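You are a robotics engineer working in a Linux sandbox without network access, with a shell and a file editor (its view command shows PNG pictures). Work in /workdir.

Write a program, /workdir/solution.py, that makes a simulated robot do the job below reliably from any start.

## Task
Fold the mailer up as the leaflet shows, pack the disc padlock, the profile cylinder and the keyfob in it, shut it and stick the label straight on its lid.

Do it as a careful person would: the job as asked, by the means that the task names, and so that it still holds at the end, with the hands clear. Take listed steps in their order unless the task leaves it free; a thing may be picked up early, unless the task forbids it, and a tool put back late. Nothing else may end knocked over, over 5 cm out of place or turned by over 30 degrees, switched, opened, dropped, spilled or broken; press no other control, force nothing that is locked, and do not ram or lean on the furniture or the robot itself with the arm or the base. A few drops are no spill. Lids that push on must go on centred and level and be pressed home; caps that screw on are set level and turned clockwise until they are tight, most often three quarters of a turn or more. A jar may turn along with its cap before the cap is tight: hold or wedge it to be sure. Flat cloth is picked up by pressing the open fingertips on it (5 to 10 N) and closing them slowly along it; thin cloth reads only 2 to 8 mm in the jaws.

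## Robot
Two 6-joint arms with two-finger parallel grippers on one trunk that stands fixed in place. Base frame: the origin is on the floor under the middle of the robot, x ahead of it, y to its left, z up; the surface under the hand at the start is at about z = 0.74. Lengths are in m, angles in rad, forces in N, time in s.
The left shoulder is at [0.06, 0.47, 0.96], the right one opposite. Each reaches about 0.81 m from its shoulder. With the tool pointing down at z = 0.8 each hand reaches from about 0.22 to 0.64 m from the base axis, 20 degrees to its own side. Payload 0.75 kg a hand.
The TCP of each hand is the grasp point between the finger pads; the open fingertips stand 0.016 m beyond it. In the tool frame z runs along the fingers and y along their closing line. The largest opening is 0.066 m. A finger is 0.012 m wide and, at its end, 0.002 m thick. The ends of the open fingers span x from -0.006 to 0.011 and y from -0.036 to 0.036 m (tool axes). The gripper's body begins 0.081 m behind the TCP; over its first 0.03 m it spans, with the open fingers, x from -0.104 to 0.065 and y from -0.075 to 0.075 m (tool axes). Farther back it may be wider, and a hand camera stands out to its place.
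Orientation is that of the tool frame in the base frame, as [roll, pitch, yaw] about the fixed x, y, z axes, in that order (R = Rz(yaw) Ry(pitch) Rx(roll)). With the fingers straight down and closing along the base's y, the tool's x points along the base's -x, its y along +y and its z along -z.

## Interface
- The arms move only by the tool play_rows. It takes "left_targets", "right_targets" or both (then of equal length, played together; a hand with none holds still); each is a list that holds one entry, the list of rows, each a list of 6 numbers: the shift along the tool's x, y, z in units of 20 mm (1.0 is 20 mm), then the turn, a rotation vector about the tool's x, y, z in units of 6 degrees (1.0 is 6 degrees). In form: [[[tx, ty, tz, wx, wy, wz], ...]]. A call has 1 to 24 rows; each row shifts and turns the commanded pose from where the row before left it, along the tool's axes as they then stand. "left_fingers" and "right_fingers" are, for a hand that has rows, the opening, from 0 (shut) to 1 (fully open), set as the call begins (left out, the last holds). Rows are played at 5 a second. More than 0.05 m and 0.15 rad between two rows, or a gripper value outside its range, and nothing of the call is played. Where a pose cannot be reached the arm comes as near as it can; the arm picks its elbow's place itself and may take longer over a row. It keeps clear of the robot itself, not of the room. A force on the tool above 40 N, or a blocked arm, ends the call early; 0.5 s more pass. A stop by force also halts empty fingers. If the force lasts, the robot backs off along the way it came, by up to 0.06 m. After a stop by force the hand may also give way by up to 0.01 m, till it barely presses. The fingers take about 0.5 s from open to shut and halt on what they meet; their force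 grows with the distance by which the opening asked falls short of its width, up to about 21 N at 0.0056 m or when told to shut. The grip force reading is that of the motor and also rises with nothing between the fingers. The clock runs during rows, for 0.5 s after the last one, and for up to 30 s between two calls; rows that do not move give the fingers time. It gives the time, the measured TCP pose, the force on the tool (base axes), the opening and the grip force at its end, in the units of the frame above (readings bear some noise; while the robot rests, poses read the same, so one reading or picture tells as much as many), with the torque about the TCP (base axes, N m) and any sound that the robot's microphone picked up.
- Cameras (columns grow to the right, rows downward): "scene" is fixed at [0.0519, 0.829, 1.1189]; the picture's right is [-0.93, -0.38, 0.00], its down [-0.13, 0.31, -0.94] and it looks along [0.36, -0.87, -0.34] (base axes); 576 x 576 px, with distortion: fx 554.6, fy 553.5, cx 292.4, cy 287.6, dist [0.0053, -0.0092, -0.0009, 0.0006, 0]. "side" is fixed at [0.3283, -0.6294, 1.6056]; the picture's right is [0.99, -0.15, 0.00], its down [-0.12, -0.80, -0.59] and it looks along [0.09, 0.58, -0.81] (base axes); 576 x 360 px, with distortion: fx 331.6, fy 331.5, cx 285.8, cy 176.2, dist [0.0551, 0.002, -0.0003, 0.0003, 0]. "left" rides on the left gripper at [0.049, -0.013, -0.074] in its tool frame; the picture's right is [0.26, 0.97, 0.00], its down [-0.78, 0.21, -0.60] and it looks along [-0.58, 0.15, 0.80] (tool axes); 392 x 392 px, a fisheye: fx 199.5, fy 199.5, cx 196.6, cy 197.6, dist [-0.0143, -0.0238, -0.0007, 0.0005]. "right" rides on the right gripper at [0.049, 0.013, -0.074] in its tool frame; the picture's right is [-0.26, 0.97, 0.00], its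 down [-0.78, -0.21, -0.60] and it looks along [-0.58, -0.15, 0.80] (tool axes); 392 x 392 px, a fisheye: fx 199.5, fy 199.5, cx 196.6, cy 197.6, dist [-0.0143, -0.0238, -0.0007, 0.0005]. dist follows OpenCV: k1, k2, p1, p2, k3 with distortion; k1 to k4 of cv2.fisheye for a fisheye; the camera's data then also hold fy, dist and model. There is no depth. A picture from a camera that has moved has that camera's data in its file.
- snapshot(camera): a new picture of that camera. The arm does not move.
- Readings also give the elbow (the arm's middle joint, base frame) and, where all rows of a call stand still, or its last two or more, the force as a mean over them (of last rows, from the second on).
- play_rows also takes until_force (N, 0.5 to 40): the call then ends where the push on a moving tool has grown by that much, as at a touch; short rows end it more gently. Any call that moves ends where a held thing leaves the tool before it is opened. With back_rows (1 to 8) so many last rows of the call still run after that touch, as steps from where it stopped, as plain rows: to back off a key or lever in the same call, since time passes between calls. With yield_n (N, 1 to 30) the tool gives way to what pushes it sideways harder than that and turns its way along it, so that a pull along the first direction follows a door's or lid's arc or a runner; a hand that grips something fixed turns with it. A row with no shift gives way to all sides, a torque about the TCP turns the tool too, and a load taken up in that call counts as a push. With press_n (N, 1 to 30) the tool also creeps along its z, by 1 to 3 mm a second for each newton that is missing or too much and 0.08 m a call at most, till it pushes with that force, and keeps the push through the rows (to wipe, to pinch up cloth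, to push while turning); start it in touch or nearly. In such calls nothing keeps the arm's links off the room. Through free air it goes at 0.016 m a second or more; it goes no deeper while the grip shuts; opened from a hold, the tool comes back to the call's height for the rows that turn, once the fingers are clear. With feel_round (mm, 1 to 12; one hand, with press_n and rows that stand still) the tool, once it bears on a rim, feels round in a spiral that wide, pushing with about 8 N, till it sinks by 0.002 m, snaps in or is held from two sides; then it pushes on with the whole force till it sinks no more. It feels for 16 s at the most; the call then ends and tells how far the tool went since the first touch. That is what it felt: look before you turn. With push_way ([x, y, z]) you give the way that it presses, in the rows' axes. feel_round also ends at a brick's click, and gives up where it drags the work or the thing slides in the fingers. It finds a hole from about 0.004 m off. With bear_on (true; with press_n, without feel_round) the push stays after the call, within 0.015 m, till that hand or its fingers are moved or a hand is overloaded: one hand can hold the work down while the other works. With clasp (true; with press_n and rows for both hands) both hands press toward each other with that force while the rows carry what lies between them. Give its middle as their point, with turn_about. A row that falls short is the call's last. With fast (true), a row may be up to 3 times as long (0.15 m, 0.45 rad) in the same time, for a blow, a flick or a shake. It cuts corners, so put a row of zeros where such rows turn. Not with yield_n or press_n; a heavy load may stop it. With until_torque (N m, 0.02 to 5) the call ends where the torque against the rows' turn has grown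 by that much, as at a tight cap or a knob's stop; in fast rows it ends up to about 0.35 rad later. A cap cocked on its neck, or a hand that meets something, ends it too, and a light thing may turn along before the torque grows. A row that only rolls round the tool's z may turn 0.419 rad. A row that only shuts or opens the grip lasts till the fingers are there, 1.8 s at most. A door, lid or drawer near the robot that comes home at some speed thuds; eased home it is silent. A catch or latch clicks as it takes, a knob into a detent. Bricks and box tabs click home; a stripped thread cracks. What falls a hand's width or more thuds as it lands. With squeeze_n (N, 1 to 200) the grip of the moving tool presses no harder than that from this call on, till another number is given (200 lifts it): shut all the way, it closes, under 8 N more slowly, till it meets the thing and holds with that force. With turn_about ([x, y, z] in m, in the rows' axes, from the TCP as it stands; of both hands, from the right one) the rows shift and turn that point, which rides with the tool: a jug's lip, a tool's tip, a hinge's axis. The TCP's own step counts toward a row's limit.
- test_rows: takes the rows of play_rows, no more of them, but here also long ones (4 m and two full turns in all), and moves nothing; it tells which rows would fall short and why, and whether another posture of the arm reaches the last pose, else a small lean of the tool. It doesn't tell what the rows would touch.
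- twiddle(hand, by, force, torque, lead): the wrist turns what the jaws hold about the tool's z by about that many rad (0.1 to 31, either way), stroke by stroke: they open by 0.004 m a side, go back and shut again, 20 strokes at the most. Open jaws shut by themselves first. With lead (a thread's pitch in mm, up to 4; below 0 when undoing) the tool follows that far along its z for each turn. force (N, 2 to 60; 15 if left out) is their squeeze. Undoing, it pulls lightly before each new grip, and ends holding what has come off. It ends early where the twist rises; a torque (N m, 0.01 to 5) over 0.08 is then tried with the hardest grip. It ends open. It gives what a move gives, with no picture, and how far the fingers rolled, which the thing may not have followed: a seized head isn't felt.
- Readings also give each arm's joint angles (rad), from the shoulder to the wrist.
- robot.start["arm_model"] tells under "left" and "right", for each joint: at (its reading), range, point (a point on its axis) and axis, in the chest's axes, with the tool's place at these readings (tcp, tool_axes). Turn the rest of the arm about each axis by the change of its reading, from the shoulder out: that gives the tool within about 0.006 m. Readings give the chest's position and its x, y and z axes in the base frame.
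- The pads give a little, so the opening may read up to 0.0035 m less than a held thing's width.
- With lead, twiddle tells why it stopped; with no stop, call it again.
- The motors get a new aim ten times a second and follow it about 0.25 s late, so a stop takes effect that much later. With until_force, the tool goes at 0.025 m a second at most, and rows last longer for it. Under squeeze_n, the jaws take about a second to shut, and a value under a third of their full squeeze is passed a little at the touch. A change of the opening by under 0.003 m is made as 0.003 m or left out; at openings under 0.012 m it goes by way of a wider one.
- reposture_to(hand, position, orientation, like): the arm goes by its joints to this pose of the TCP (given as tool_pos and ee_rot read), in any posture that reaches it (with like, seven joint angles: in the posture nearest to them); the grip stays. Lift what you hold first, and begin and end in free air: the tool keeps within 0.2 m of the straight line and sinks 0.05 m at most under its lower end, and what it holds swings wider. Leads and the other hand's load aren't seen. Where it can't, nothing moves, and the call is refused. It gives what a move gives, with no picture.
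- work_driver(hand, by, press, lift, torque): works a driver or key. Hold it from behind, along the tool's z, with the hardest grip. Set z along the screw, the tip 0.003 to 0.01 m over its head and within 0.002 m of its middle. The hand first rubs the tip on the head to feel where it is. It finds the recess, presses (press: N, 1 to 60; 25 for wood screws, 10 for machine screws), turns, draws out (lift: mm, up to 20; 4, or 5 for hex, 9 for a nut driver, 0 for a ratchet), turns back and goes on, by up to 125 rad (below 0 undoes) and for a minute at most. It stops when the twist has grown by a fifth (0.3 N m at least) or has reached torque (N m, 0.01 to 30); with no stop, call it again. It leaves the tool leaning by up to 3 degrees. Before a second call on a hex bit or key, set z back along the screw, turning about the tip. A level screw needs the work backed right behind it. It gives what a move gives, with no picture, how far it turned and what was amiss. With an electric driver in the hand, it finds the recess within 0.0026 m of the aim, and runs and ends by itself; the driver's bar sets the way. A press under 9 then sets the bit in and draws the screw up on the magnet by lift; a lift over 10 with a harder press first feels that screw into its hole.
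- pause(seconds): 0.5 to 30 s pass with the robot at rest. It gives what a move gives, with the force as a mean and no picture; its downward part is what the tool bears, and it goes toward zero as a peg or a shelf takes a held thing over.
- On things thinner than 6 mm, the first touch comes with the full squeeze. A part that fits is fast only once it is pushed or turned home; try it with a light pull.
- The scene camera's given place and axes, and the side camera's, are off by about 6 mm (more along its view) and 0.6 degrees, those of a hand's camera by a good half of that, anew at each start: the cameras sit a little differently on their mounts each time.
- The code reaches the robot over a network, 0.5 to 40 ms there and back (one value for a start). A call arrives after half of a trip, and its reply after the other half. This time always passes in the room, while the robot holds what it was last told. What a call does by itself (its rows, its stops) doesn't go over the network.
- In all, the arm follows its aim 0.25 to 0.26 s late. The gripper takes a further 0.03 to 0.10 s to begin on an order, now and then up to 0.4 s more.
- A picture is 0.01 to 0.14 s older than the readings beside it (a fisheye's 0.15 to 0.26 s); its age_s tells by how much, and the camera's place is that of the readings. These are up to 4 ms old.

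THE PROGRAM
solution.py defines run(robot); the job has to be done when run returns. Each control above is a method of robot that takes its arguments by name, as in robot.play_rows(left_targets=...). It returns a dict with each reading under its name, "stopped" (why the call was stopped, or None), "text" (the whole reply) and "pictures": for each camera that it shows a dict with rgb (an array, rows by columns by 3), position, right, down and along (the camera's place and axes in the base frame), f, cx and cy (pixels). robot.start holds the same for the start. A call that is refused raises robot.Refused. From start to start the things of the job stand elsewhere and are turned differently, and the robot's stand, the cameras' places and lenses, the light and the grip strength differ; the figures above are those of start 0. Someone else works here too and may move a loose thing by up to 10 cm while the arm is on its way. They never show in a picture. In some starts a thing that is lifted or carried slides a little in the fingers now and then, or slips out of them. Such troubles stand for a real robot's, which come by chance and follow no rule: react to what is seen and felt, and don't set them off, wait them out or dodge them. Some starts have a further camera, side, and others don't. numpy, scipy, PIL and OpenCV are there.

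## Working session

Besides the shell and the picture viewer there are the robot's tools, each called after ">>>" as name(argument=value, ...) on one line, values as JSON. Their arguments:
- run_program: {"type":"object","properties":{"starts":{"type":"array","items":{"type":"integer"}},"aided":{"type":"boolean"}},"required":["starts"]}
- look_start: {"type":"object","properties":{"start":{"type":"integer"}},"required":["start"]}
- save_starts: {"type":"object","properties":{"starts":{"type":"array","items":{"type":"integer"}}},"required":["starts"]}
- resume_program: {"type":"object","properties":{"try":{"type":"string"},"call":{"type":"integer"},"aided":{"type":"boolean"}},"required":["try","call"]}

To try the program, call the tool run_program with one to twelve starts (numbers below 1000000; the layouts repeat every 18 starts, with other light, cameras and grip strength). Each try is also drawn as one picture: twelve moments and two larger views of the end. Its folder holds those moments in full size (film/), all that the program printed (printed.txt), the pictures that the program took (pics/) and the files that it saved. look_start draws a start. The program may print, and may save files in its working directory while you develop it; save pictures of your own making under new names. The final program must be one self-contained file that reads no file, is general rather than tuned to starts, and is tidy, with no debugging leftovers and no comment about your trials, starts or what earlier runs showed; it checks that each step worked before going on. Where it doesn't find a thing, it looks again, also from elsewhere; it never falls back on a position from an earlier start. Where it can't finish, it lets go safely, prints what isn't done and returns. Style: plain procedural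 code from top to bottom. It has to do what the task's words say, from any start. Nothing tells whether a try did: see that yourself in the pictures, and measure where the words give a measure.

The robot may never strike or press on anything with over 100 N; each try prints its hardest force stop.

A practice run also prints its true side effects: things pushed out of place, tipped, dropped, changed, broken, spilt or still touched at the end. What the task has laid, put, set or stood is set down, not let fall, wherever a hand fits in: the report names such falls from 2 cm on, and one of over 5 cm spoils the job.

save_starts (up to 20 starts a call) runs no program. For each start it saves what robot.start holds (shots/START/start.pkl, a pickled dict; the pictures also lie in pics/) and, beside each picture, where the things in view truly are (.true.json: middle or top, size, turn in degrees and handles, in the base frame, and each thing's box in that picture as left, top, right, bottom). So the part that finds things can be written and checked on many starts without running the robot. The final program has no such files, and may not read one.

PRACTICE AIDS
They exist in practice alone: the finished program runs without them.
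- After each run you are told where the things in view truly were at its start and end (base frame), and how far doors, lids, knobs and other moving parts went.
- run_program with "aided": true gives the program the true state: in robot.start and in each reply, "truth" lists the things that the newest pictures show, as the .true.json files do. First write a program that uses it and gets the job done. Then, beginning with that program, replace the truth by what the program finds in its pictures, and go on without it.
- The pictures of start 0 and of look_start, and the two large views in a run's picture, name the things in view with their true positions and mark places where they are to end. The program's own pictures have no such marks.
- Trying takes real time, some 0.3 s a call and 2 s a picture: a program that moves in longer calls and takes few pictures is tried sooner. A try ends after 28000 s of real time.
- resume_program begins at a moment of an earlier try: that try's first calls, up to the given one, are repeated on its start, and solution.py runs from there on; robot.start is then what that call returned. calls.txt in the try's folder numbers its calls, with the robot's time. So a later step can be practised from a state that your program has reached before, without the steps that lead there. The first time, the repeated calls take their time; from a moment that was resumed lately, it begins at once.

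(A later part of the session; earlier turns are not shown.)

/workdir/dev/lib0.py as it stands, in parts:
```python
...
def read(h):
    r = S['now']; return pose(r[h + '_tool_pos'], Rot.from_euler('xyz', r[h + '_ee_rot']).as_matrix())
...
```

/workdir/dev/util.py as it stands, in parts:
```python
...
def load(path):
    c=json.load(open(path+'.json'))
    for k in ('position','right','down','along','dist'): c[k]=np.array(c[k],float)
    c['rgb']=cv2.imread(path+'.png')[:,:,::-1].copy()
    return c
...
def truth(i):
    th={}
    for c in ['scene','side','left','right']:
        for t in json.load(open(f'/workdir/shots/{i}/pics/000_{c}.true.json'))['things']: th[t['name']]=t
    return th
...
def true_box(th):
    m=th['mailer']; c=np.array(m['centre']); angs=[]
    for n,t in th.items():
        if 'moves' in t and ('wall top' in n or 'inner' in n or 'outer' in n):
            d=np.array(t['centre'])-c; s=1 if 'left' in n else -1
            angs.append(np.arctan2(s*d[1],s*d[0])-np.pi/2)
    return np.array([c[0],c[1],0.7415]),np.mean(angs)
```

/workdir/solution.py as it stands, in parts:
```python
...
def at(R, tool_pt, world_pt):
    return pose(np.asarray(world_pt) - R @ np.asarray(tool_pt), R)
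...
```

```bash
mkdir -p /workdir/src && cd /workdir/src && cat > a_geo.py <<'EOF'
import numpy as np
import cv2
from scipy.spatial.transform import Rotation

HANDS = ('left', 'right')
SIDE = {'left': 1, 'right': -1}
OTHER = {'left': 'right', 'right': 'left'}
TABLE = 0.74
CARD = 0.003
MM = 0.001
UP = np.array([0.0, 0.0, 1.0])
S = {}


# ---------------------------------------------------------------- geometry

def turn(vector):
    return cv2.Rodrigues(np.asarray(vector, float))[0]


def rot(axis, degrees):
    return turn(np.radians(degrees) * np.eye(3)['xyz'.index(axis)])


def rotvec(R):
    return Rotation.from_matrix(R).as_rotvec()


def pose(p, R=np.eye(3)):
    T = np.eye(4)
    T[:3, :3], T[:3, 3] = R, p
    return T


def inv(T):
    return pose(-T[:3, :3].T @ T[:3, 3], T[:3, :3].T)


def apply(T, points):
    return np.asarray(points) @ T[:3, :3].T + T[:3, 3]


def gap(A, B):
    """Shift and turn from pose A to pose B, in base axes."""
    return np.r_[B[:3, 3] - A[:3, 3], rotvec(B[:3, :3] @ A[:3, :3].T)]


def nudge(T, step):
    step = np.r_[step, np.zeros(6 - len(step))]
    return pose(T[:3, 3] + step[:3], turn(step[3:]) @ T[:3, :3])


def blend(A, B, t):
    return nudge(A, t * gap(A, B))


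def unit(v):
    return v / (np.linalg.norm(v, axis=-1, keepdims=True) + 1e-12)


def nearest_rotation(M):
    u, _, v = np.linalg.svd(M)
    return u @ v


def inside(polygon, points):
    hit = np.zeros(points.shape[:-1], bool)
    x, y = points[..., 0], points[..., 1]
    for a, b in zip(polygon, np.roll(polygon, -1, 0)):
        if a[1] != b[1]:
            hit ^= ((a[1] > y) != (b[1] > y)) & (x < a[0] + (y - a[1]) * (b[0] - a[0]) / (b[1] - a[1]))
    return hit


EOF
cat > b_model.py <<'EOF'
# ---------------------------------------------------------------- the mailer
# Its frame lies under the middle of the base, x towards the lid, y to the left. Outlines are in mm on the flat blank.

def mirror_x(points):
    return [(-x, y) for x, y in points[::-1]]


def mirror_y(points):
    return [(x, -y) for x, y in points[::-1]]


def make_panels():
    """name: (parent, point on the crease, axis of the crease, outline)"""
    ear = [(65, 100), (127, 100), (124.4, 133.8), (110.7, 158.4), (68.5, 158.4), (65, 155)]
    wing = [(131.5, 92), (243, 92), (222, 150.6), (183, 150.6), (165.5, 139.7), (149, 126), (137.3, 110.5)]
    tuck = [(309.6, 70), (306.3, 78.3), (300.5, 84.7), (290, 88), (248.3, 88)]
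    front = [(-61.5, 100), (-128.5, 100), (-128.5, 12), (-120, 8)]
    panels = {
        'base': (None, (0, 0), (0, 0), [(-61.5, -103.2), (61.5, -103.2), (61.5, 103.2), (-61.5, 103.2)]),
        'back': ('base', (61.5, 0), (0, -1), [(61.5, -100), (128.6, -100), (128.6, 100), (61.5, 100)]),
        'front': ('base', (-61.5, 0), (0, 1), front + [(-117.5, 0)] + mirror_y(front)),
        'lid': ('back', (128.6, 0), (0, -1), [(128.6, -92), (248.3, -92), (248.3, 92), (128.6, 92)]),
        'tuck': ('lid', (248.3, 0), (0, -1), tuck + mirror_y(tuck)),
    }
    for side, s in SIDE.items():
        for name, parent, y, outline in (
                ('outer wall', 'base', 103.2, [(-62.6, 103.2), (62.6, 103.2), (62.6, 172), (-62.6, 172)]),
                ('wall top', side + ' outer wall', 170.2, [(-58.4, 170.2), (58.4, 170.2), (58.4, 177), (-58.4, 177)]),
                ('inner wall', side + ' wall top', 177, [(-58.4, 177), (58.4, 177), (55.4, 243), (-55.4, 243)]),
                ('back ear', 'back', 100, ear), ('front ear', 'front', 100, mirror_x(ear)), ('wing', 'lid', 92, wing)):
            panels[side + ' ' + name] = (parent, (0, s * y), (s, 0), outline if s > 0 else mirror_y(outline))
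    return {n: (parent, np.r_[point, 0] * MM, np.r_[axis, 0.0], np.array(outline) * MM)
            for n, (parent, point, axis, outline) in panels.items()}


PANELS = make_panels()
NAMES = list(PANELS)
SLOTS = np.array([(x, y) for x in (-32.3, 32.3) for y in (-97.5, 97.5)]) * MM

# What is estimated: per arm six joint offsets and a shift of its foot, the mailer's x, y and yaw, and its fold angles.
OFFSETS = {'left': slice(0, 6), 'right': slice(9, 15)}
FOOT = {'left': slice(6, 9), 'right': slice(15, 18)}
PLACE = slice(18, 21)
FOLD = {name: 21 + i for i, name in enumerate(NAMES)}


def box():
    x, y, yaw = S['x'][PLACE]
    return pose([x, y, TABLE], turn(yaw * UP))


def angle(name):
    return float(np.degrees(S['x'][FOLD[name]]))


def panel_frames(changed={}):
    """For each panel, the pose that takes points of the flat blank's middle plane to the base frame."""
    frames = {}
    for name, (parent, point, axis, _) in PANELS.items():
        R = turn(np.radians(changed.get(name, angle(name))) * axis)
        frames[name] = frames[parent] @ pose(point - R @ point, R) if parent else box() @ pose(UP * CARD / 2)
    return frames


def believe(index, value, spread):
    S['x'][index] = value
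    S['P'][index, :] = S['P'][:, index] = 0
    S['P'][index, index] = spread ** 2


def expect(name, degrees, spread):
    believe(FOLD[name], np.radians(degrees), np.radians(spread))


def may_have_slid(distance):
    S['P'][PLACE, PLACE] += np.diag([distance, distance, distance / 0.12]) ** 2


EOF
cat > c_arm.py <<'EOF'
# ---------------------------------------------------------------- the arms
# The joints are soft, so each command is set ahead of the aim by what friction, weight and a wanted push take up.

USED = [0, 1, 3, 4, 5, 6]
RUB = np.array([2.4, 3.0, 3.0, 2.3, 3.8, 3.0]) / 1000
RUB_PER_LOAD = np.array([0, 1.25, 1.1, 2.5, 0, 0]) / 1000
SAG = np.array([0, 2.05, 2.0, 9.2, 4.5, 5.0]) / 1000
STIFFNESS = np.array([43, 265, 227, 78, 37, 10.4])
DOWN = np.diag([-1.0, 1.0, -1.0])
TIP = np.array([4, 0, 16]) * MM
OPENING = 0.066


def learn_arm(model):
    shoulder_height = UP * S['now']['chest position'][2]
    return {'at': np.array(model['at'])[USED], 'range': np.array(model['range'])[USED],
            'point': np.array(model['point'])[USED] + shoulder_height, 'axis': unit(np.array(model['axis'])[USED]),
            'tool': pose(model['tcp'] + shoulder_height, nearest_rotation(np.array(model['tool_axes']).T))}


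def forward(hand, q):
    """Tool pose, its Jacobian and the joints' places."""
    arm, T, points, axes = S['arm'][hand], np.eye(4), [], []
    for point, axis, change in zip(arm['point'], arm['axis'], q - arm['at']):
        points.append(apply(T, point))
        axes.append(T[:3, :3] @ axis)
        R = turn(axis * change)
        T = T @ pose(point - R @ point, R)
    T, points, axes = T @ arm['tool'], np.array(points), np.array(axes)
    return T, np.r_[np.cross(axes, T[:3, 3] - points).T, axes.T], points


def inverse(hand, T, q):
    """Joint angles near q for the pose T, and by how much they miss it."""
    limits = S['arm'][hand]['range']
    for _ in range(40):
        A, J, _ = forward(hand, q)
        miss = gap(A, T)
        if np.abs(miss).max() < 2e-5:
            break
        step = np.linalg.solve(J.T @ J + 1e-5 * np.eye(6), J.T @ miss)
        q = np.clip(q + step * min(1, 0.4 / np.abs(step).max()), limits[:, 0], limits[:, 1])
    return q, np.linalg.norm(miss[:3]) + 0.1 * np.linalg.norm(miss[3:])


def weight_torques(hand, q):
    T, J, points = forward(hand, q)
    torques = np.zeros(6)
    for centre, count, weight in ((points[2], 2, 7.85), (points[4], 4, 6.87), (apply(T, [-0.01, 0, -0.1]), 6, 8.83)):
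        torques[:count] += weight * np.cross(J[3:, :count].T, centre - points[:count]) @ UP * -1
    return torques


def reading(hand):
    return pose(S['now'][hand + '_tool_pos'], Rotation.from_euler('xyz', S['now'][hand + '_ee_rot']).as_matrix())


def read_joints(hand):
    return inverse(hand, reading(hand), np.array(S['now'][hand + '_joint angles'])[USED])[0]


def width(hand):
    return S['now'][hand + '_gripper_width']


def true_pose(hand, q):
    return nudge(forward(hand, q + S['x'][OFFSETS[hand]])[0], S['x'][FOOT[hand]])


def true_joints(hand, T, q):
    offsets = S['x'][OFFSETS[hand]]
    q, miss = inverse(hand, nudge(T, -S['x'][FOOT[hand]]), q + offsets)
    return q - offsets, miss


def where(hand):
    return true_pose(hand, read_joints(hand))


def aim(hand):
    return true_pose(hand, S['q'][hand])


def take_over(hand, commanded):
    """Go on from where the hand stands, with its command at this pose."""
    q = S['q'][hand] = read_joints(hand)
    torques = weight_torques(hand, q)
    lead = inverse(hand, commanded, q)[0] + SAG * torques - q
    S['commanded'][hand] = commanded
    S['way'][hand] = np.clip(lead / (RUB + RUB_PER_LOAD * abs(torques)), -1, 1)


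def repose(hand, T, q=None):
    q = true_joints(hand, T, S['q'][hand] if q is None else q)[0]
    T = forward(hand, q)[0]
    S['now'] = S['robot'].reposture_to(hand=hand, position=T[:3, 3].tolist(), like=np.insert(q, 2, 0).tolist(),
                                       orientation=Rotation.from_matrix(T[:3, :3]).as_euler('xyz').tolist())
    take_over(hand, T)


def subdivide(paths, step, turn_step):
    """Cut the hands' paths into equally many steps."""
    count = max(len(path) for path in paths.values())
    paths = {hand: path + path[-1:] * (count - len(path)) for hand, path in paths.items()}
    fine = {hand: [] for hand in paths}
    for k in range(1, count):
        gaps = np.array([gap(path[k - 1], path[k]) for path in paths.values()])
        size = max(np.linalg.norm(gaps[:, :3], axis=1).max() / step, np.linalg.norm(gaps[:, 3:], axis=1).max() / turn_step)
        n = max(1, int(np.ceil(size)))
        for hand, path in paths.items():
            fine[hand] += [blend(path[k - 1], path[k], (i + 1) / n) for i in range(n)]
    return fine


def row(A, B):
    D = inv(A) @ B
    return np.r_[D[:3, 3] / 0.02, np.degrees(rotvec(D[:3, :3])) / 6].tolist()


def go(paths, fingers={}, step=0.03, rest=0, **options):
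    """Move the hands' true poses along the paths; False where the robot stopped short."""
    paths = {hand: [aim(hand)] + (path if isinstance(path, list) else [path]) for hand, path in paths.items()}
    commands = {}
    for hand, path in subdivide(paths, step, 0.11).items():
        commands[hand] = [S['commanded'][hand]]
        for T in path:
            q, miss = true_joints(hand, T, S['q'][hand])
            trace('reach', hand, T, q, miss)
            torques = weight_torques(hand, q)
            S['way'][hand] = np.clip(S['way'][hand] + (q - S['q'][hand]) / 0.001, -1, 1)
            S['q'][hand] = q
            commands[hand].append(forward(hand, q + S['way'][hand] * (RUB + RUB_PER_LOAD * abs(torques)) - SAG * torques)[0])
    commands = {hand: [S['commanded'][hand]] + path + path[-1:] * rest for hand, path in subdivide(commands, 0.049, 0.148).items()}
    for first in range(0, len(next(iter(commands.values()))) - 1, 24):
        arguments = dict(options)
        for hand, path in commands.items():
            part = path[first:first + 25]
            arguments[hand + '_targets'] = [[row(A, B) for A, B in zip(part, part[1:])]]
            S['commanded'][hand] = part[-1]
            if hand in fingers:
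                arguments[hand + '_fingers'] = float(np.clip(fingers[hand] / OPENING, 0, 1))
        S['now'] = S['robot'].play_rows(**arguments)
        trace('played')
        if S['now']['stopped'] or 'out of reach' in S['now']['text']:
            for hand in HANDS:
                take_over(hand, reading(hand))
            return False
    return True


def pushing(hand, T, force, point=TIP):
    """The pose to aim for so that a hand held up at T pushes with this force at a point of its own."""
    q = true_joints(hand, T, S['q'][hand])[0]
    J = forward(hand, q + S['x'][OFFSETS[hand]])[1]
    return true_pose(hand, q + J.T @ np.r_[force, np.cross(T[:3, :3] @ point, force)] / STIFFNESS)


def facing(hand, heading=0, back=0, out=0):
    """Fingers down, the camera looking to the lid (heading 0) or across the mailer (90), the wrist leant back and out."""
    s = SIDE[hand]
    return box()[:3, :3] @ turn(np.radians([-s * out, -back, 0])) @ rot('z', -s * heading) @ DOWN


def spot(hand, x, y, z):
    """A point in mm in the mailer's frame, y counted towards that hand's side."""
    return apply(box(), np.array([x, SIDE[hand] * y, z]) * MM)


def placed(R, target, point=TIP):
    return pose(target - R @ point, R)


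EOF
cat > d_see.py <<'EOF'
# ---------------------------------------------------------------- the hand cameras

def block(*layers):
    """Corners of a convex part from layers (z, x from, x to, y from, y to) in mm."""
    return np.array([(x, y, z) for z, x0, x1, y0, y1 in layers for x in (x0, x1) for y in (y0, y1)]) * MM


FINGER = [block((16, -1.5, 9.5, 0, 1), (-36, -20, 20, 5, 23)),
          block((-36, -20, 20, 5, 23), (-44, -24, 27.5, 6, 27), (-56, -28, 28.5, 7, 27), (-70, -24, 22, 7, 27))]
FINGER_EDGES = [((9.1, 0.37, 16), (15.6, 14.13, -16), -1, 16), ((6.6, 0, 16), (1.55, 0, 16), 1, 4),
                ((-2.6, 0.4, 11.5), (-21.25, 5.57, -40), 1, 16)]
PALM = [block((-66, -25, 35, -72, 72), (-95, -35, 38, -72, 72)), block((-88, -98, -62, -22, 22), (-130, -106, -66, -22, 22)),
        block((-110, -70, 0, -15, 15), (-130, -70, 0, -15, 15)), block((-68, 38, 60, -27, 27), (-92, 35, 65, -27, 27)),
        block((-95, -24, 24, -24, 24), (-230, -24, 24, -24, 24))]


def finger_parts(opening):
    return [(part + [0, opening / 2, 0]) * [1, s, 1] for part in FINGER for s in (1, -1)]


def camera_pose(picture):
    return pose(picture['position'], nearest_rotation(np.stack([picture[k] for k in ('right', 'down', 'along')], 1)))


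def pixels(picture, camera, points):
    Q = apply(inv(camera), points)
    radius, k = np.hypot(Q[..., 0], Q[..., 1]) + 1e-12, picture['dist']
    t = np.minimum(np.arctan2(radius, Q[..., 2]), 1.5)
    scale = t * (1 + k[0] * t ** 2 + k[1] * t ** 4 + k[2] * t ** 6 + k[3] * t ** 8) / radius
    return Q[..., :2] * scale[..., None] * [picture['f'], picture['fy']] + [picture['cx'], picture['cy']]


def sample(image, uv):
    flat = uv.reshape(1, -1, 2).astype(np.float32)
    parts = [cv2.remap(image, flat[:, i:i + 30000], None, cv2.INTER_LINEAR)[0] for i in range(0, flat.shape[1], 30000)]
    return np.concatenate(parts).reshape(uv.shape[:-1] + image.shape[2:])


def picture_of(hand):
    picture = dict(S['robot'].snapshot(camera=hand)['pictures'][hand])
    picture.update(hand=hand, q=read_joints(hand), opening=width(hand),
                   other=(read_joints(OTHER[hand]), width(OTHER[hand])))
    S['mount'].setdefault(hand, inv(reading(hand)) @ camera_pose(picture))
    trace('picture', picture)
    return picture


def camera_of(picture):
    return true_pose(picture['hand'], picture['q']) @ S['mount'][picture['hand']]


def clear_view(picture):
    """Mask of the pixels that neither hand hides."""
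    hand, mask = picture['hand'], np.zeros(picture['rgb'].shape[:2], np.uint8)
    cv2.circle(mask, (int(picture['cx']), int(picture['cy'])), 205, 1, -1)
    mask[352:] = 0
    other = inv(true_pose(hand, picture['q'])) @ true_pose(OTHER[hand], picture['other'][0])
    parts = finger_parts(picture['opening']) + [apply(other, part) for part in finger_parts(picture['other'][1]) + PALM]
    t = np.linspace(0, 1, 5)[:, None, None, None]
    for part in parts:
        uv = pixels(picture, S['mount'][hand], (part[:, None] * t + part[None] * (1 - t)).reshape(-1, 3))
        if (np.linalg.norm(uv - [picture['cx'], picture['cy']], axis=1) < 215).any():
            cv2.fillConvexPoly(mask, cv2.convexHull(uv.astype(np.int32)), 0)
    return cv2.erode(mask, np.ones((7, 7), np.uint8), borderValue=0)


def cardness(picture):
    """High on card, low on the table and the fingers."""
    return cv2.GaussianBlur(picture['rgb'].astype(np.float32), (0, 0), 0.6) @ np.float32([1.0, 0.3, -0.8])


def find_edges(image, mask, uv, normals, reach, either_way=False):
    """How far along its normal each point has the image's best fall, and how strong that is."""
    steps = np.arange(-reach - 1.5, reach + 1.6, 0.5)
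    line = uv[:, None] + steps[:, None] * normals[:, None]
    values = sample(image, line)
    fall, steps = (values[:, :-4] - values[:, 4:]) * sample(mask, line)[:, 2:-2], steps[2:-2]
    fall = np.where(np.reshape(either_way, (-1, 1)), abs(fall), fall)
    k = (fall * np.exp(-0.5 * (steps / reach) ** 2))[:, 1:-1].argmax(1) + 1
    before, best, after = (fall[np.arange(len(k)), k + i] for i in (-1, 0, 1))
    offsets = steps[k] + np.clip(0.25 * (after - before) / np.maximum(2 * best - before - after, 1e-3), -0.5, 0.5)
    return offsets, np.where(abs(offsets) < reach, best, 0)


def across(picture, camera, points, tangents):
    """Pixels of points on edges, the edges' normals there, and how a point's motion moves it along that normal."""
    uv = pixels(picture, camera, points)
    slopes = np.stack([pixels(picture, camera, points + step * 1e-5) - uv for step in np.eye(3)], -1) / 1e-5
    along = np.einsum('nij,nj->ni', slopes, tangents)
    normals = unit(np.c_[along[:, 1], -along[:, 0]])
    return uv, normals, np.einsum('ni,nij->nj', normals, slopes)


def robust_step(J, offsets, prior, away, noise):
    """Least squares step that shrugs off stray edges; 'away' is how far the estimate already lies from the prior's mean."""
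    step = np.zeros(J.shape[1])
    for scale in (4, 2, 1, 1):
        weights = 1 / (1 + ((offsets - J @ step) / (noise * scale)) ** 2) / (2 * noise) ** 2
        normal = (J.T * weights) @ J
        covariance = np.linalg.solve(np.eye(len(step)) + prior @ normal, prior)
        step = covariance @ (J.T @ (weights * (offsets + J @ away))) - away
    return step, covariance


def fit_mount(hand, pictures):
    """Find how the camera sits on the hand from the outline of its own fingers against the card."""
    given, shift = S['mount'][hand], np.zeros(6)
    for reach in (20, 12, 8, 5, 3, 2):
        camera, rows, offsets = nudge(given, shift), [], []
        for picture in pictures:
            image = cv2.GaussianBlur(-picture['rgb'][..., 0].astype(np.float32), (0, 0), 0.7)
            for s in (1, -1):
                for a, b, sign, count in FINGER_EDGES:
                    a, b = ((np.array(p) * MM + [0, picture['opening'] / 2, 0]) * [1, s, 1] for p in (a, b))
                    points = np.linspace(a, b, count + 1)[1:]
                    uv, normals, slopes = across(picture, camera, points, np.tile(-s * sign * (b - a), (count, 1)))
                    found, strength = find_edges(image, np.ones(image.shape, np.uint8), uv, normals, reach)
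                    rows.append(-np.c_[slopes, np.cross(points - camera[:3, 3], slopes)][strength > 35])
                    offsets.append(found[strength > 35])
        prior = np.diag([0.004] * 3 + [0.004] * 3) ** 2
        shift += robust_step(np.concatenate(rows), np.concatenate(offsets), prior, shift, max(0.25, reach / 8))[0]
    S['mount'][hand] = nudge(given, shift)


def make_rim():
    """Points along the panels' outlines and the slots: panel, place, outward normal, and whether it is a slot."""
    rim = []
    for i, name in enumerate(NAMES):
        outline = PANELS[name][3]
        for a, b in zip(outline, np.roll(outline, -1, 0)):
            count, along = max(1, int(np.linalg.norm(b - a) / 0.004)), unit(b - a)
            rim += [np.r_[i, a + (b - a) * (k + 0.5) / count, along[1], -along[0], 0] for k in range(count)]
    for slot in SLOTS:
        for s in (1, -1):
            rim += [np.r_[0, slot + [x * MM, s * 0.0024], 0, -s, 1] for x in (-9, -4.5, 0, 4.5, 9)]
            rim += [np.r_[0, slot + [s * 0.0128, 0], -s, 0, 1]] * 2
    return np.array(rim)


RIM = make_rim()


def card_along(frames, eye, points, own):
    """How far from the eye, as a share of the way to each point, the first panel other than the point's own lies."""
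    nearest = np.full(len(points), np.inf)
    for i, name in enumerate(NAMES):
        back = inv(frames[name])
        start, ends = apply(back, eye), apply(back, points)
        share = start[2] / (start[2] - ends[:, 2] + 1e-12)
        hit = (share > 0) & (own != i) & inside(PANELS[name][3], start + share[:, None] * (ends - start))
        nearest[hit] = np.minimum(nearest[hit], share[hit])
    return nearest


def visible_edges(eye):
    """The mailer's edges as seen from the eye: panel, point, direction (card on its one side), and whether card lies behind."""
    frames, own, slot = panel_frames(), RIM[:, 0].astype(int), RIM[:, 5] > 0
    T = np.array([frames[name] for name in NAMES])[own]
    points = T[:, :3, 3] + np.einsum('nij,nj->ni', T[:, :3, :2], RIM[:, 1:3])
    outward = np.einsum('nij,nj->ni', T[:, :3, :2], RIM[:, 3:5])
    near_face = T[:, :3, 2] * np.sign(((eye - points) * T[:, :3, 2]).sum(1))[:, None]
    far_edge = (((points - eye) * outward).sum(1) > 0) | slot
    tangents = np.cross(outward, near_face)
    points = points + near_face * np.where(far_edge, CARD / 2, -CARD / 2)[:, None]
    distance = np.linalg.norm(points - eye, axis=1)
    beside = points + unit(np.cross(tangents, eye - points)) * -0.004
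    hidden = card_along(frames, eye, points, own) < 1 - 0.008 / distance
    behind = (card_along(frames, eye, beside, own) - 1) * distance
    keep = ~hidden & (slot | (behind > 0.012))
    return own[keep], points[keep], tangents[keep], (np.isfinite(behind) & ~slot)[keep]


def fit_mailer(picture, reaches=(10, 6, 4, 3, 2)):
    """Correct the arm's, the mailer's and the folds' estimates by one picture; gives the share of the edges that fit."""
    hand, count = picture['hand'], len(S['x'])
    image, mask = cardness(picture), clear_view(picture)
    start, wobble = S['x'].copy(), np.zeros(6)
    prior = np.diag(np.r_[np.zeros(count), [0.0008] * 3, [0.003] * 3] ** 2)
    prior[:count, :count] = S['P']
    for reach in reaches:
        camera, frames = nudge(camera_of(picture), wobble), panel_frames()
        own, points, tangents, on_card = visible_edges(camera[:3, 3])
        uv, normals, slopes = across(picture, camera, points, tangents)
        offsets, strength = find_edges(image, mask, uv, normals, reach, on_card)
        seen = sample(mask, uv) > 0
        J = np.zeros((len(points), count + 6))
        J[:, count:] = -np.c_[slopes, np.cross(points - camera[:3, 3], slopes)]
        T, joint_motion, _ = forward(hand, picture['q'] + S['x'][OFFSETS[hand]])
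        J[:, OFFSETS[hand]] = -np.c_[slopes, np.cross(points - T[:3, 3], slopes)] @ joint_motion
        J[:, FOOT[hand]] = -slopes
        J[:, PLACE] = np.c_[slopes[:, :2], np.cross(points - box()[:3, 3], slopes)[:, 2]]
        for i, name in enumerate(NAMES):
            while name != 'base':
                parent, point, axis, _ = PANELS[name]
                arms = points[own == i] - apply(frames[name], point)
                J[own == i, FOLD[name]] = np.cross(arms, slopes[own == i]) @ frames[name][:3, :3] @ axis
                name = parent
        good = seen & (strength > np.where(on_card, 5, 14))
        step, covariance = robust_step(J[good], offsets[good], prior, np.r_[S['x'] - start, wobble], max(0.4, reach / 6))
        S['x'] += step[:count]
        wobble += step[count:]
    S['P'] = (covariance + covariance.T)[:count, :count] / 2
    fits = good & (abs(offsets - J @ step) < 1.2)
    trace('fit', picture, uv, seen, fits, on_card, mask, wobble)
    return fits[seen & ~on_card].mean() if (seen & ~on_card).any() else 0.0


def begin(robot):
    spread = np.r_[np.radians([1, 0.4, 0.4, 3, 2, 2.5]), 0.008, 0.004, 0.001]
    S.update(robot=robot, now=robot.start, q={}, commanded={}, way={}, mount={}, x=np.zeros(21 + len(NAMES)),
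             P=np.diag(np.r_[spread, spread, 0.03, 0.03, 0.1, np.zeros(len(NAMES))] ** 2))
    S['arm'] = {hand: learn_arm(robot.start['arm_model'][hand]) for hand in HANDS}
    for hand in HANDS:
        take_over(hand, reading(hand))


EOF
cat > z_dbg.py <<'EOF'
import pickle
np.set_printoptions(precision=4, suppress=True, linewidth=200)
LOG = []
def state(): return {k: pickle.loads(pickle.dumps(v)) for k, v in S.items() if k not in ('robot', 'now')}
def trace(what, *a):
    if what == 'reach':
        hand, T, q, miss = a
        lim = S['arm'][hand]['range']
        if miss > 0.002: print('   UNREACHABLE', hand, np.round(T[:3, 3], 3), round(miss, 4), np.round(q, 2))
        elif (np.minimum(q - lim[:, 0], lim[:, 1] - q) < 0.07).any() or abs(q - S['q'][hand]).max() > 0.45: print('   NEAR LIMIT/JUMP', hand, np.round(q, 2))
    elif what == 'played':
        r = S['now']
        extra = [l for l in r['text'].split('\n') if not l.startswith(('clock', 'left_', 'right_', 'chest', 'left joints', 'right joints', 'stops so far', 'stopped in'))]
        if extra or r['stopped']: print('   !', r['clock'], r['stopped'], extra)
        LOG.append(('move', {k: v for k, v in r.items() if k not in ('pictures', 'truth')}, {h: S['q'][h].copy() for h in HANDS}))
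    elif what == 'picture':
        LOG.append(('picture', a[0], state(), S['now']['clock']))
    elif what == 'fit':
        picture, uv, seen, fits, on_card, mask, wobble = a
        im = cv2.resize(picture['rgb'][:, :, ::-1], None, fx=2, fy=2)
        im[cv2.resize(mask, None, fx=2, fy=2) == 0] //= 2
        for u, f, c in zip(uv[seen], fits[seen], on_card[seen]): cv2.circle(im, (int(u[0] * 2 + 1), int(u[1] * 2 + 1)), 1, ((255, 200, 0) if c else (0, 255, 0)) if f else ((255, 0, 255) if c else (0, 0, 255)), -1)
        S['nfit'] = S.get('nfit', 0) + 1
        cv2.imwrite('fit%03d.jpg' % S['nfit'], im); S['wobble'] = wobble
def dump(): pickle.dump(LOG, open('log.pkl', 'wb'))
def short(n): return n[7:].replace('front wall', 'front').replace('back wall', 'back').replace('tuck flap', 'tuck').replace('lid wing', 'wing')
def tell(tag='', cams=('scene',)):
    t = {}
    for cam in cams:
        r = S['robot'].snapshot(camera=cam); t.update({x['name']: x for x in r.get('truth', [])})
    m = t.get('mailer', {}); S['truth'] = t
    A = {short(n): v['now'] for n, v in t.items() if 'moves' in v and short(n) in FOLD}
    LOG.append(('truth', A, m, S['now']['clock']))
    print(tag, 't', S['now']['clock'], m.get('centre'), m.get('yaw'), m.get('tilt'), {n: round(v) for n, v in A.items() if abs(v) > 0.9})
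    return A
def true_place(things):
    t = {x['name']: x for x in things}; c = np.array(t['mailer']['centre'])
    return c[0], c[1], np.radians(t['mailer']['yaw'] + 90)
def show(hand, tag=''):
    D = gap(aim(hand), where(hand)); r = S['now']
    print(tag, hand[0], 't', r['clock'], 'tip', np.round(apply(inv(box()) @ where(hand), TIP) * 1000, 1), 'real-aim', np.round(D[:3] * 1000, 1), np.round(np.degrees(D[3:]), 1), 'F', r[hand + '_ft_force'], 'w', width(hand))


EOF
cat > /workdir/dev/t14.py <<'EOF'
import os; os.chdir('/workdir/v')
for f in ('a_geo','b_model','c_arm','d_see','z_dbg'): exec(open('/workdir/src/'+f+'.py').read())
import sys; sys.path.insert(0,'/workdir/dev')
from util import truth,true_box
class R: pass
for st in (1,8,11,14):
    r=R(); r.start=pickle.load(open(f'/workdir/shots/{st}/start.pkl','rb')); begin(r)
    p,a=true_box(truth(st)); S['x'][PLACE]=[p[0],p[1],a]
    log=[e for e in pickle.load(open(f'/workdir/runs/008_start{st}/log.pkl','rb')) if e[0]=='snap']
    pics=[]
    for e in log:
        S['now']=e[3]; r.snapshot=lambda camera: {'pictures':{camera:e[2]}}; pics.append(picture_of(e[1]))
    for h,pp in (('left',pics[:10]),('right',pics[10:])):
        m0=S['mount'][h]; fit_mount(h,[pp[0],pp[1],pp[2]]); print(st,h,'mount',np.round(gap(m0,S['mount'][h])*[1e3,1e3,1e3,57,57,57],1))
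        out=[]
        for k,p_ in enumerate(pp):
            c0=inv(box())@true_pose(h,p_['q']); s=fit_mailer(p_,(30,25,15,8,5,3,2) if k<2 else (15,8,5,3,2)); c1=inv(box())@true_pose(h,p_['q'])
            out.append('%.2f/%.1f/%.1f'%(s,1e3*np.linalg.norm(gap(c0,c1)[:3]),1e3*np.linalg.norm(S['wobble'][:3])))
        print(' '.join(out), np.round(np.degrees(S['x'][OFFSETS[h]]),1), np.round(S['x'][FOOT[h]]*1e3,1))
    print(S['x'][PLACE]-[p[0],p[1],a])
EOF
time python3 /workdir/dev/t14.py
```

```text
1 left mount [-0.1  1.8  3.4 -0.4  0.1  0.2]
0.99/11.3/0.0 0.99/0.5/0.5 0.89/0.4/0.7 0.81/0.7/0.5 0.73/0.2/0.5 0.95/0.3/0.6 0.95/0.1/0.6 0.93/0.1/0.6 0.97/0.0/0.3 0.99/0.1/0.7 [ 0.   0.2  0.3 -2.6  2.9 -0.4] [ 0.4 -0.1  0.5]
1 right mount [-3.9  2.5 -4.8  0.  -0.1  0.3]
1.00/9.1/0.1 0.96/1.4/0.5 0.85/0.4/0.7 0.93/0.2/0.9 0.96/0.2/0.7 0.86/0.2/0.2 0.97/0.2/0.9 1.00/0.3/1.1 0.98/0.0/0.1 1.00/0.1/1.0 [ 1.2  0.2 -0.2 -3.2  0.4 -4.3] [-3.3  2.5 -0.7]
[-0.0049 -0.0001  0.0059]
8 left mount [ 3.1 -2.6 -1.6 -0.1 -0.1 -0.1]
1.00/6.9/0.1 0.99/1.0/0.6 0.86/0.8/0.7 0.76/0.8/0.9 0.78/0.1/0.2 0.99/0.2/0.9 0.97/0.3/0.8 0.88/0.1/0.3 0.98/0.1/0.5 1.00/0.1/0.5 [ 0.1  0.2  0.2 -4.5  1.  -1.3] [-0.3 -0.1  0.1]
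8 right mount [-1.  -1.4  0.8 -0.1  0.1  0.4]
1.00/14.0/0.1 0.97/0.6/0.3 0.92/1.5/1.2 0.93/0.3/0.9 0.94/0.3/1.0 0.91/0.4/1.1 0.97/0.3/1.2 0.94/0.2/0.9 0.98/0.1/0.4 1.00/0.1/0.8 [-0.  -0.3  0.1  3.2 -1.8 -3. ] [ 1.7 -1.   0.1]
[0.0002 0.0062 0.0153]
11 left mount [-2.5 -0.4  5.  -0.   0.2 -0.2]
1.00/3.9/0.0 0.99/0.2/0.2 0.90/1.5/0.7 0.92/0.6/1.1 0.92/0.1/0.5 0.94/0.1/0.4 0.98/0.4/1.3 0.99/0.2/0.5 0.99/0.1/0.6 1.00/0.1/0.6 [ 0.  -0.   0.2 -0.3 -1.4 -0.7] [-0.2 -0.   0.4]
11 right mount [ 6.3  1.5  2.4 -0.3  0.   0.4]
1.00/8.0/0.1 0.99/0.6/0.5 0.93/1.1/0.5 0.94/0.5/0.7 0.94/0.2/0.7 0.97/0.2/0.5 0.97/0.1/0.3 0.97/0.2/0.7 0.97/0.1/0.3 1.00/0.1/0.6 [ 0.8  0.2  0.2 -3.6 -1.9 -0.5] [-2.   1.3 -0. ]
[ 0.0032 -0.0016 -0.0037]
14 left mount [-2.7  1.2  1.4 -0.1 -0.1 -0.2]
0.99/4.8/0.0 0.94/0.9/0.5 0.90/0.9/0.6 0.82/0.4/0.9 0.85/0.2/0.7 0.91/0.2/0.8 0.98/0.1/0.5 0.90/0.1/0.3 0.98/0.1/0.6 1.00/0.1/0.7 [-0.1 -0.  -0.   1.1  0.9  0.7] [ 0.4  0.1 -0.2]
14 right mount [-0.8 -0.8 -1.1  0.1 -0.1  0.2]
0.99/13.7/0.0 0.97/0.7/0.6 0.88/2.3/1.1 0.81/0.9/1.0 0.89/0.2/0.6 1.00/0.3/0.7 0.97/0.4/0.8 0.98/0.2/0.8 0.98/0.2/1.0 1.00/0.1/0.6 [-0.2  0.2  0.2 -0.7  2.3  1.7] [ 0.6 -1.9  0.5]
[-0.0058 -0.0017 -0.0067]
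real	0m4.776s
user	0m5.151s
sys	0m0.269s
```

```bash
cd /workdir/src && cat > e_act.py <<'EOF'
# ---------------------------------------------------------------- working the card

def fingertip(R, towards, opening):
    """The inner edge of the fingertip that lies on that side."""
    return TIP + [0, np.sign(R[:, 1] @ towards) * opening / 2, 0]


def crease(name, changed={}):
    """A point on the panel's crease and the crease's direction."""
    frame = panel_frames(changed)[name]
    return apply(frame, PANELS[name][1]), frame[:3, :3] @ PANELS[name][2]


def on_panel(name, degrees, x, y, lift=0.0):
    """Where the blank's point (x, y), lifted off the card's middle plane, is with the panel folded so far (mm)."""
    return apply(panel_frames({name: degrees})[name], np.array([x, y, lift]) * MM)


def hold(hand, R, target, force=12, opening=0.04):
    T = placed(R, target)
    go({hand: [nudge(T, UP * 0.03), nudge(T, UP * 0.004)]}, {hand: opening})
    go({hand: [T, pushing(hand, T, -UP * force)]}, step=0.004)
    S['held'][hand] = T


def let_go(hand, rise=0.05):
    T = S['held'].pop(hand)
    go({hand: [T, nudge(T, UP * 0.004), nudge(T, UP * rise)]})


def flick(hand, name, x, y, R, degrees, force=5, opening=OPENING):
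    """Raise a panel that lies flat by the friction of a fingertip against its edge."""
    point, axis = crease(name)
    edge = on_panel(name, 0, x, y, -0.5)
    outward = unit(edge - point - axis * ((edge - point) @ axis))
    tip = fingertip(R, outward, opening)
    T = placed(R, edge, tip)
    go({hand: [nudge(T, outward * 0.006 + UP * 0.03), nudge(T, outward * 0.005 + UP * 0.004)]}, {hand: opening})
    go({hand: [pushing(hand, nudge(T, outward * 0.004), -UP * 1.5, tip), pushing(hand, T, -UP * 1.5 - outward * force, tip)]}, step=0.004, rest=1)
    show(hand, 'edge')
    path = []
    for a in np.r_[2, 4, np.linspace(8, degrees, int(degrees / 6))]:
        radial = turn(axis * np.radians(a)) @ outward
        T = placed(R, on_panel(name, a, x, y, -0.5), tip)
        path.append(pushing(hand, T, -radial * force + np.cross(axis, radial) * 1.0, tip))
    go({hand: path})
    show(hand, 'top'); tell('flicked')
    go({hand: [T, nudge(T, radial * 0.012)]})


def bend(hand, name, x, y, R, tip, start, end, opening=None):
    """Push a panel's outer face with a fingertip at the blank's point (x, y) from one fold angle to another and back."""
    steps = np.linspace(start, end, int(abs(end - start) / 8) + 2)
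    return go({hand: [placed(R, on_panel(name, a, x, y, -3), tip) for a in steps]}, {} if opening is None else {hand: opening})


EOF
cat > x_cal.py <<'EOF'
def calibrate(robot):
    begin(robot); S['held'] = {}
    S['x'][PLACE] = true_place(robot.start['truth'])
    for hand, s in SIDE.items(): repose(hand, pose([0.36, s * 0.3, 0.95], DOWN))
    c = box()[:3, 3]
    for hand, s in SIDE.items():
        pictures = []
        for x, y, z, heading, out, opening in ((0.08, 0.05, 0.19, 0, 10, 0.066), (0.10, 0.10, 0.15, 90, 0, 0.066), (0.06, 0.13, 0.08, 90, 30, 0.033), (0.06, 0.16, 0.08, 0, 35, 0.066)):
            go({hand: pose(c + [x, s * y, z], box()[:3, :3].T @ facing(hand, heading, 0, out))}, {hand: opening}, rest=2)
            pictures.append(picture_of(hand))
        fit_mount(hand, pictures)
        print(hand, [round(float(fit_mailer(p, (30, 25, 15, 8, 5, 3, 2) if k < 2 else (15, 8, 5, 3, 2))), 2) for k, p in enumerate(pictures)], np.round(np.degrees(S['x'][OFFSETS[hand]]), 1))
        go({hand: [nudge(aim(hand), UP * 0.05), pose([0.38, s * 0.25, 0.92], DOWN)]})
def look(hand, T=None, reaches=(12, 8, 5, 3, 2)):
    if T is not None: go({hand: T}, rest=2)
    share = fit_mailer(picture_of(hand), reaches)
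    print('look', hand, round(float(share), 2), np.round(S['x'][PLACE], 4), {n: round(angle(n)) for n in NAMES if abs(angle(n)) > 1})
def drag(x, y, yaw, at=(95, 125)):
    start = S['x'][PLACE].copy(); grips = {}
    for hand in HANDS: grips[hand] = placed(box()[:3, :3].T @ facing(hand, 0, 0, 10), spot(hand, at[0], at[1], 3))
    go({h: [nudge(T, UP * 0.05), nudge(T, UP * 0.004)] for h, T in grips.items()}, {h: 0 for h in HANDS})
    go({h: [T, pushing(h, T, -UP * 8)] for h, T in grips.items()}, step=0.004)
    local = {h: inv(box()) @ T for h, T in grips.items()}; paths = {h: [] for h in HANDS}
    for t in np.linspace(0, 1, 9)[1:]:
        S['x'][PLACE] = start + t * (np.array([x, y, yaw]) - start)
        for h in HANDS: paths[h].append(pushing(h, box() @ local[h], -UP * 8))
    go(paths, step=0.015)
    for h in HANDS: show(h, 'dragged')
    go({h: [box() @ T, nudge(box() @ T, UP * 0.005), nudge(box() @ T, UP * 0.06)] for h, T in local.items()})
    may_have_slid(0.008)
EOF
cat > x6.py <<'EOF'
def run(robot):
    calibrate(robot); tell('start')
    drag(0.34, -0.02, 0); tell('dragged')
    go({'right': placed(facing('right', 90, 0, 25), spot('right', 0, 110, 80))})
    look('left', placed(facing('left', 0, 0, 20), spot('left', 20, 200, 80)))
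    hold('right', facing('right', 90, 0, 25), spot('right', 0, 20, 3)); show('right', 'hold')
    name = 'left inner wall'
    flick('left', name, 0, 243, facing('left', 0, 0, 25), 60); A = tell('released')
    R = facing('left', 0, 0, 40); tip = fingertip(R, box()[:3, 1], OPENING)
    go({'left': [placed(R, on_panel(name, 35, 0, 270), tip), placed(R, on_panel(name, 10, 0, 265), tip), placed(R, on_panel(name, 12, 0, 228, -3), tip)]})
    tell('under')
    for a in (60, 90):
        bend('left', name, 0, 228, R, tip, 15, a); tell('at %d' % a)
        bend('left', name, 0, 228, R, tip, a, 15); tell('back')
    dump()
EOF
cat > mk.sh <<'EOF'
#!/bin/bash
cd /workdir/src; cat a_geo.py b_model.py c_arm.py d_see.py z_dbg.py e_act.py x_cal.py "$@" > ../solution.py
EOF
chmod +x mk.sh; ./mk.sh x6.py
```

```text
(no output)
```

>>> run_program(starts=[8], aided=true)

```text
start 8: the program ran to its end; ended at 69 s after 47 calls; force stops 0; side effects: order box is still touched; picture: runs/009_start8/film.png
truly, at the start (base frame, m): mailer middle [0.304, -0.038, 0.741], turned -94.0 degrees; disc padlock middle [0.332, 0.377, 0.749], turned 69.0 degrees; mailer inside top [0.308, -0.039, 0.743], turned -94.0 degrees; profile cylinder middle [0.631, 0.297, 0.748], turned -52.0 degrees; keyfob middle [0.565, 0.172, 0.748], turned 8.0 degrees; label middle [0.455, -0.367, 0.815], turned -82.0 degrees; mailer left inner wall middle [0.318, 0.171, 0.741], turned to 0.0 degrees (shut 90.0, open 0.0); mailer left back ear middle [0.406, 0.083, 0.741], turned to 0.0 degrees (shut 90.0, open 0.0); mailer left wall top middle [0.315, 0.135, 0.741], turned to 0.0 degrees (shut 90.0, open 0.0); mailer left outer wall middle [0.313, 0.098, 0.741], turned to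 0.0 degrees (shut 90.0, open 0.0); mailer left lid wing middle [0.5, 0.066, 0.741], turned to 0.0 degrees (shut 90.0, open 0.0); mailer right outer wall middle [0.295, -0.175, 0.741], turned to 0.0 degrees (shut 90.0, open 0.0); mailer right back ear middle [0.389, -0.172, 0.741], turned to 0.0 degrees (shut 90.0, open 0.0); mailer back wall middle [0.399, -0.044, 0.741], turned to -0.0 degrees (shut 90.0, open 0.0); mailer right wall top middle [0.293, -0.212, 0.741], turned to 0.0 degrees (shut 90.0, open 0.0); mailer right front ear middle [0.202, -0.159, 0.741], turned to -0.0 degrees (shut 90.0, open 0.0)
truly, at the end (base frame, m): mailer middle [0.336, -0.031, 0.741], turned -91.0 degrees; disc padlock middle [0.332, 0.377, 0.749], turned 69.0 degrees; mailer inside top [0.34, -0.031, 0.743], turned -91.0 degrees; profile cylinder middle [0.631, 0.297, 0.748], turned -52.0 degrees; keyfob middle [0.565, 0.172, 0.748], turned 8.0 degrees; label middle [0.455, -0.367, 0.815], turned -82.0 degrees; mailer left inner wall middle [0.339, 0.176, 0.758], turned to 21.5 degrees (shut 90.0, open 0.0); mailer left wall top middle [0.338, 0.143, 0.743], turned to 4.8 degrees (shut 90.0, open 0.0); mailer left outer wall middle [0.338, 0.106, 0.742], turned to 0.7 degrees (shut 90.0, open 0.0); mailer front wall middle [0.241, -0.029, 0.742], turned to 0.0 degrees (shut 90.0, open 0.0); mailer back wall middle [0.431, -0.032, 0.741], turned to 0.0 degrees (shut 90.0, open 0.0); mailer right outer wall middle [0.334, -0.168, 0.742], turned to 0.0 degrees (shut 90.0, open 0.0); mailer left back ear middle [0.431, 0.096, 0.742], turned to 0.0 degrees (shut 90.0, open 0.0); mailer left front ear middle [0.244, 0.098, 0.742], turned to 0.0 degrees (shut 90.0, open 0.0); mailer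 right front ear middle [0.24, -0.157, 0.742], turned to 0.0 degrees (shut 90.0, open 0.0); mailer right back ear middle [0.428, -0.159, 0.742], turned to 0.0 degrees (shut 90.0, open 0.0)
truly, parts that move: mailer left inner wall turns from 90 (shut) to 0 (open) degrees: 0 at the start, 0 to 48.3 on the way, 21.5 at the end; mailer left back ear turns from 90 (shut) to 0 (open) degrees: 0 at the start, 0 to 0 on the way, 0 at the end; mailer left wall top turns from 90 (shut) to 0 (open) degrees: 0 at the start, 0 to 17.1 on the way, 4.8 at the end; mailer left outer wall turns from 90 (shut) to 0 (open) degrees: 0 at the start, 0 to 11.4 on the way, 0.7 at the end; mailer left lid wing turns from 90 (shut) to 0 (open) degrees: 0 at the start, 0 to 0 on the way, 0 at the end; mailer right outer wall turns from 90 (shut) to 0 (open) degrees: 0 at the start, 0 to 0 on the way, 0 at the end; mailer right back ear turns from 90 (shut) to 0 (open) degrees: 0 at the start, 0 to 0 on the way, 0 at the end; mailer back wall turns from 90 (shut) to 0 (open) degrees: -0 at the start, -0 to -0 on the way, 0 at the end
left [1.0, 0.99, 0.88, 0.96] [ 0.1  0.2  0.2 -4.5  0.9 -1.4]
right [1.0, 0.97, 0.94, 0.98] [-0.1 -0.3  0.1  3.2 -1.8 -3. ]
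start t 33.0 [0.304, -0.038, 0.741] -94.0 0 {}
dragged l t 39.3 tip [ 84. 121.   2.] real-aim [-5.1 -9.4  9.9] [-0.7 -0.5 -0.9] F [-9.3, 5.0, 14.5] w 0.0
dragged r t 39.3 tip [  89.5 -128.6    3.4] real-aim [ 0.3  1.2 10. ] [ 0.5 -0.1  0.3] F [-12.9, -10.4, 18.1] w 0.0
dragged t 40.6 [0.335, -0.03, 0.742] -91.0 0 {}
look left 0.97 [ 0.3359 -0.0237  0.0002] {}
hold r t 49.8 tip [ -1.9 -18.2   5.2] real-aim [ 6.5 11.2 17.8] [ 2.3 -1.7 -0.2] F [3.5, 4.9, 14.9] w 0.0401
edge l t 53.1 tip [ -1.4 212.5  13.9] real-aim [ 6.9 10.1 -2.3] [0.7 0.1 1.3] F [-2.8, 10.2, 6.0] w 0.0661
top l t 56.1 tip [ -1.1 180.8  72.5] real-aim [5.8 6.3 1.8] [ 0.1 -0.1  1.2] F [-2.2, 6.7, 1.5] w 0.0661
flicked t 56.1 [0.336, -0.03, 0.741] -91.0 0 {'left inner wall': 44, 'left wall top': 15}
released t 57.0 [0.336, -0.03, 0.741] -91.0 0 {'left inner wall': 17, 'left wall top': 2}
under t 59.0 [0.336, -0.03, 0.741] -91.0 0 {'left inner wall': 17, 'left wall top': 2}
at 60 t 61.0 [0.336, -0.03, 0.741] -91.0 0 {'left inner wall': 30, 'left wall top': 9, 'left outer wall': 8}
back t 63.1 [0.336, -0.03, 0.741] -91.0 0 {'left inner wall': 19, 'left wall top': 4}
at 90 t 65.8 [0.336, -0.031, 0.741] -91.0 0 {'left inner wall': 48, 'left wall top': 17, 'left outer wall': 11}
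back t 68.7 [0.336, -0.031, 0.741] -91.0 0 {'left inner wall': 22, 'left wall top': 5}
```

```bash
cd /workdir/src && cat > x7.py <<'EOF'
def run(robot):
    calibrate(robot)
    hold('right', facing('right', 90, 0, 35), spot('right', 85, 25, 3), opening=0.02); show('right', 'hold')
    name = 'left back ear'
    flick('left', name, 90, 158.4, facing('left', 0, 0, 25), 60); A = tell('released')
    R = facing('left', 0, 0, 40); tip = fingertip(R, box()[:3, 1], OPENING)
    go({'left': [placed(R, on_panel(name, 35, 90, 185), tip), placed(R, on_panel(name, 8, 90, 180), tip), placed(R, on_panel(name, 10, 90, 148, -3), tip)]})
    bend('left', name, 90, 148, R, tip, 10, 90); tell('at 90')
    bend('left', name, 90, 148, R, tip, 90, 20); tell('back'); robot.pause(seconds=10); tell('later')
    bend('left', name, 90, 148, R, tip, 20, 90); tell('at 90'); robot.pause(seconds=20); tell('held')
    bend('left', name, 90, 148, R, tip, 90, 20); tell('back')
    bend('left', name, 90, 148, R, tip, 20, 90); bend('left', name, 90, 148, R, tip, 90, 20); tell('back 3')
    bend('left', name, 90, 148, R, tip, 20, 70)
    go({'left': placed(R, on_panel(name, 70, 90, 148, -3))}, {'left': 0}, step=0.008)
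    for a in (120, 150, 175):
        bend('left', name, 90, 148, R, TIP, 70, a); show('left'); tell('at %d' % a)
        bend('left', name, 90, 148, R, TIP, a, 45); tell('back')
    robot.pause(seconds=30); tell('later')
    dump()
EOF
./mk.sh x7.py
```

```text
(no output)
```

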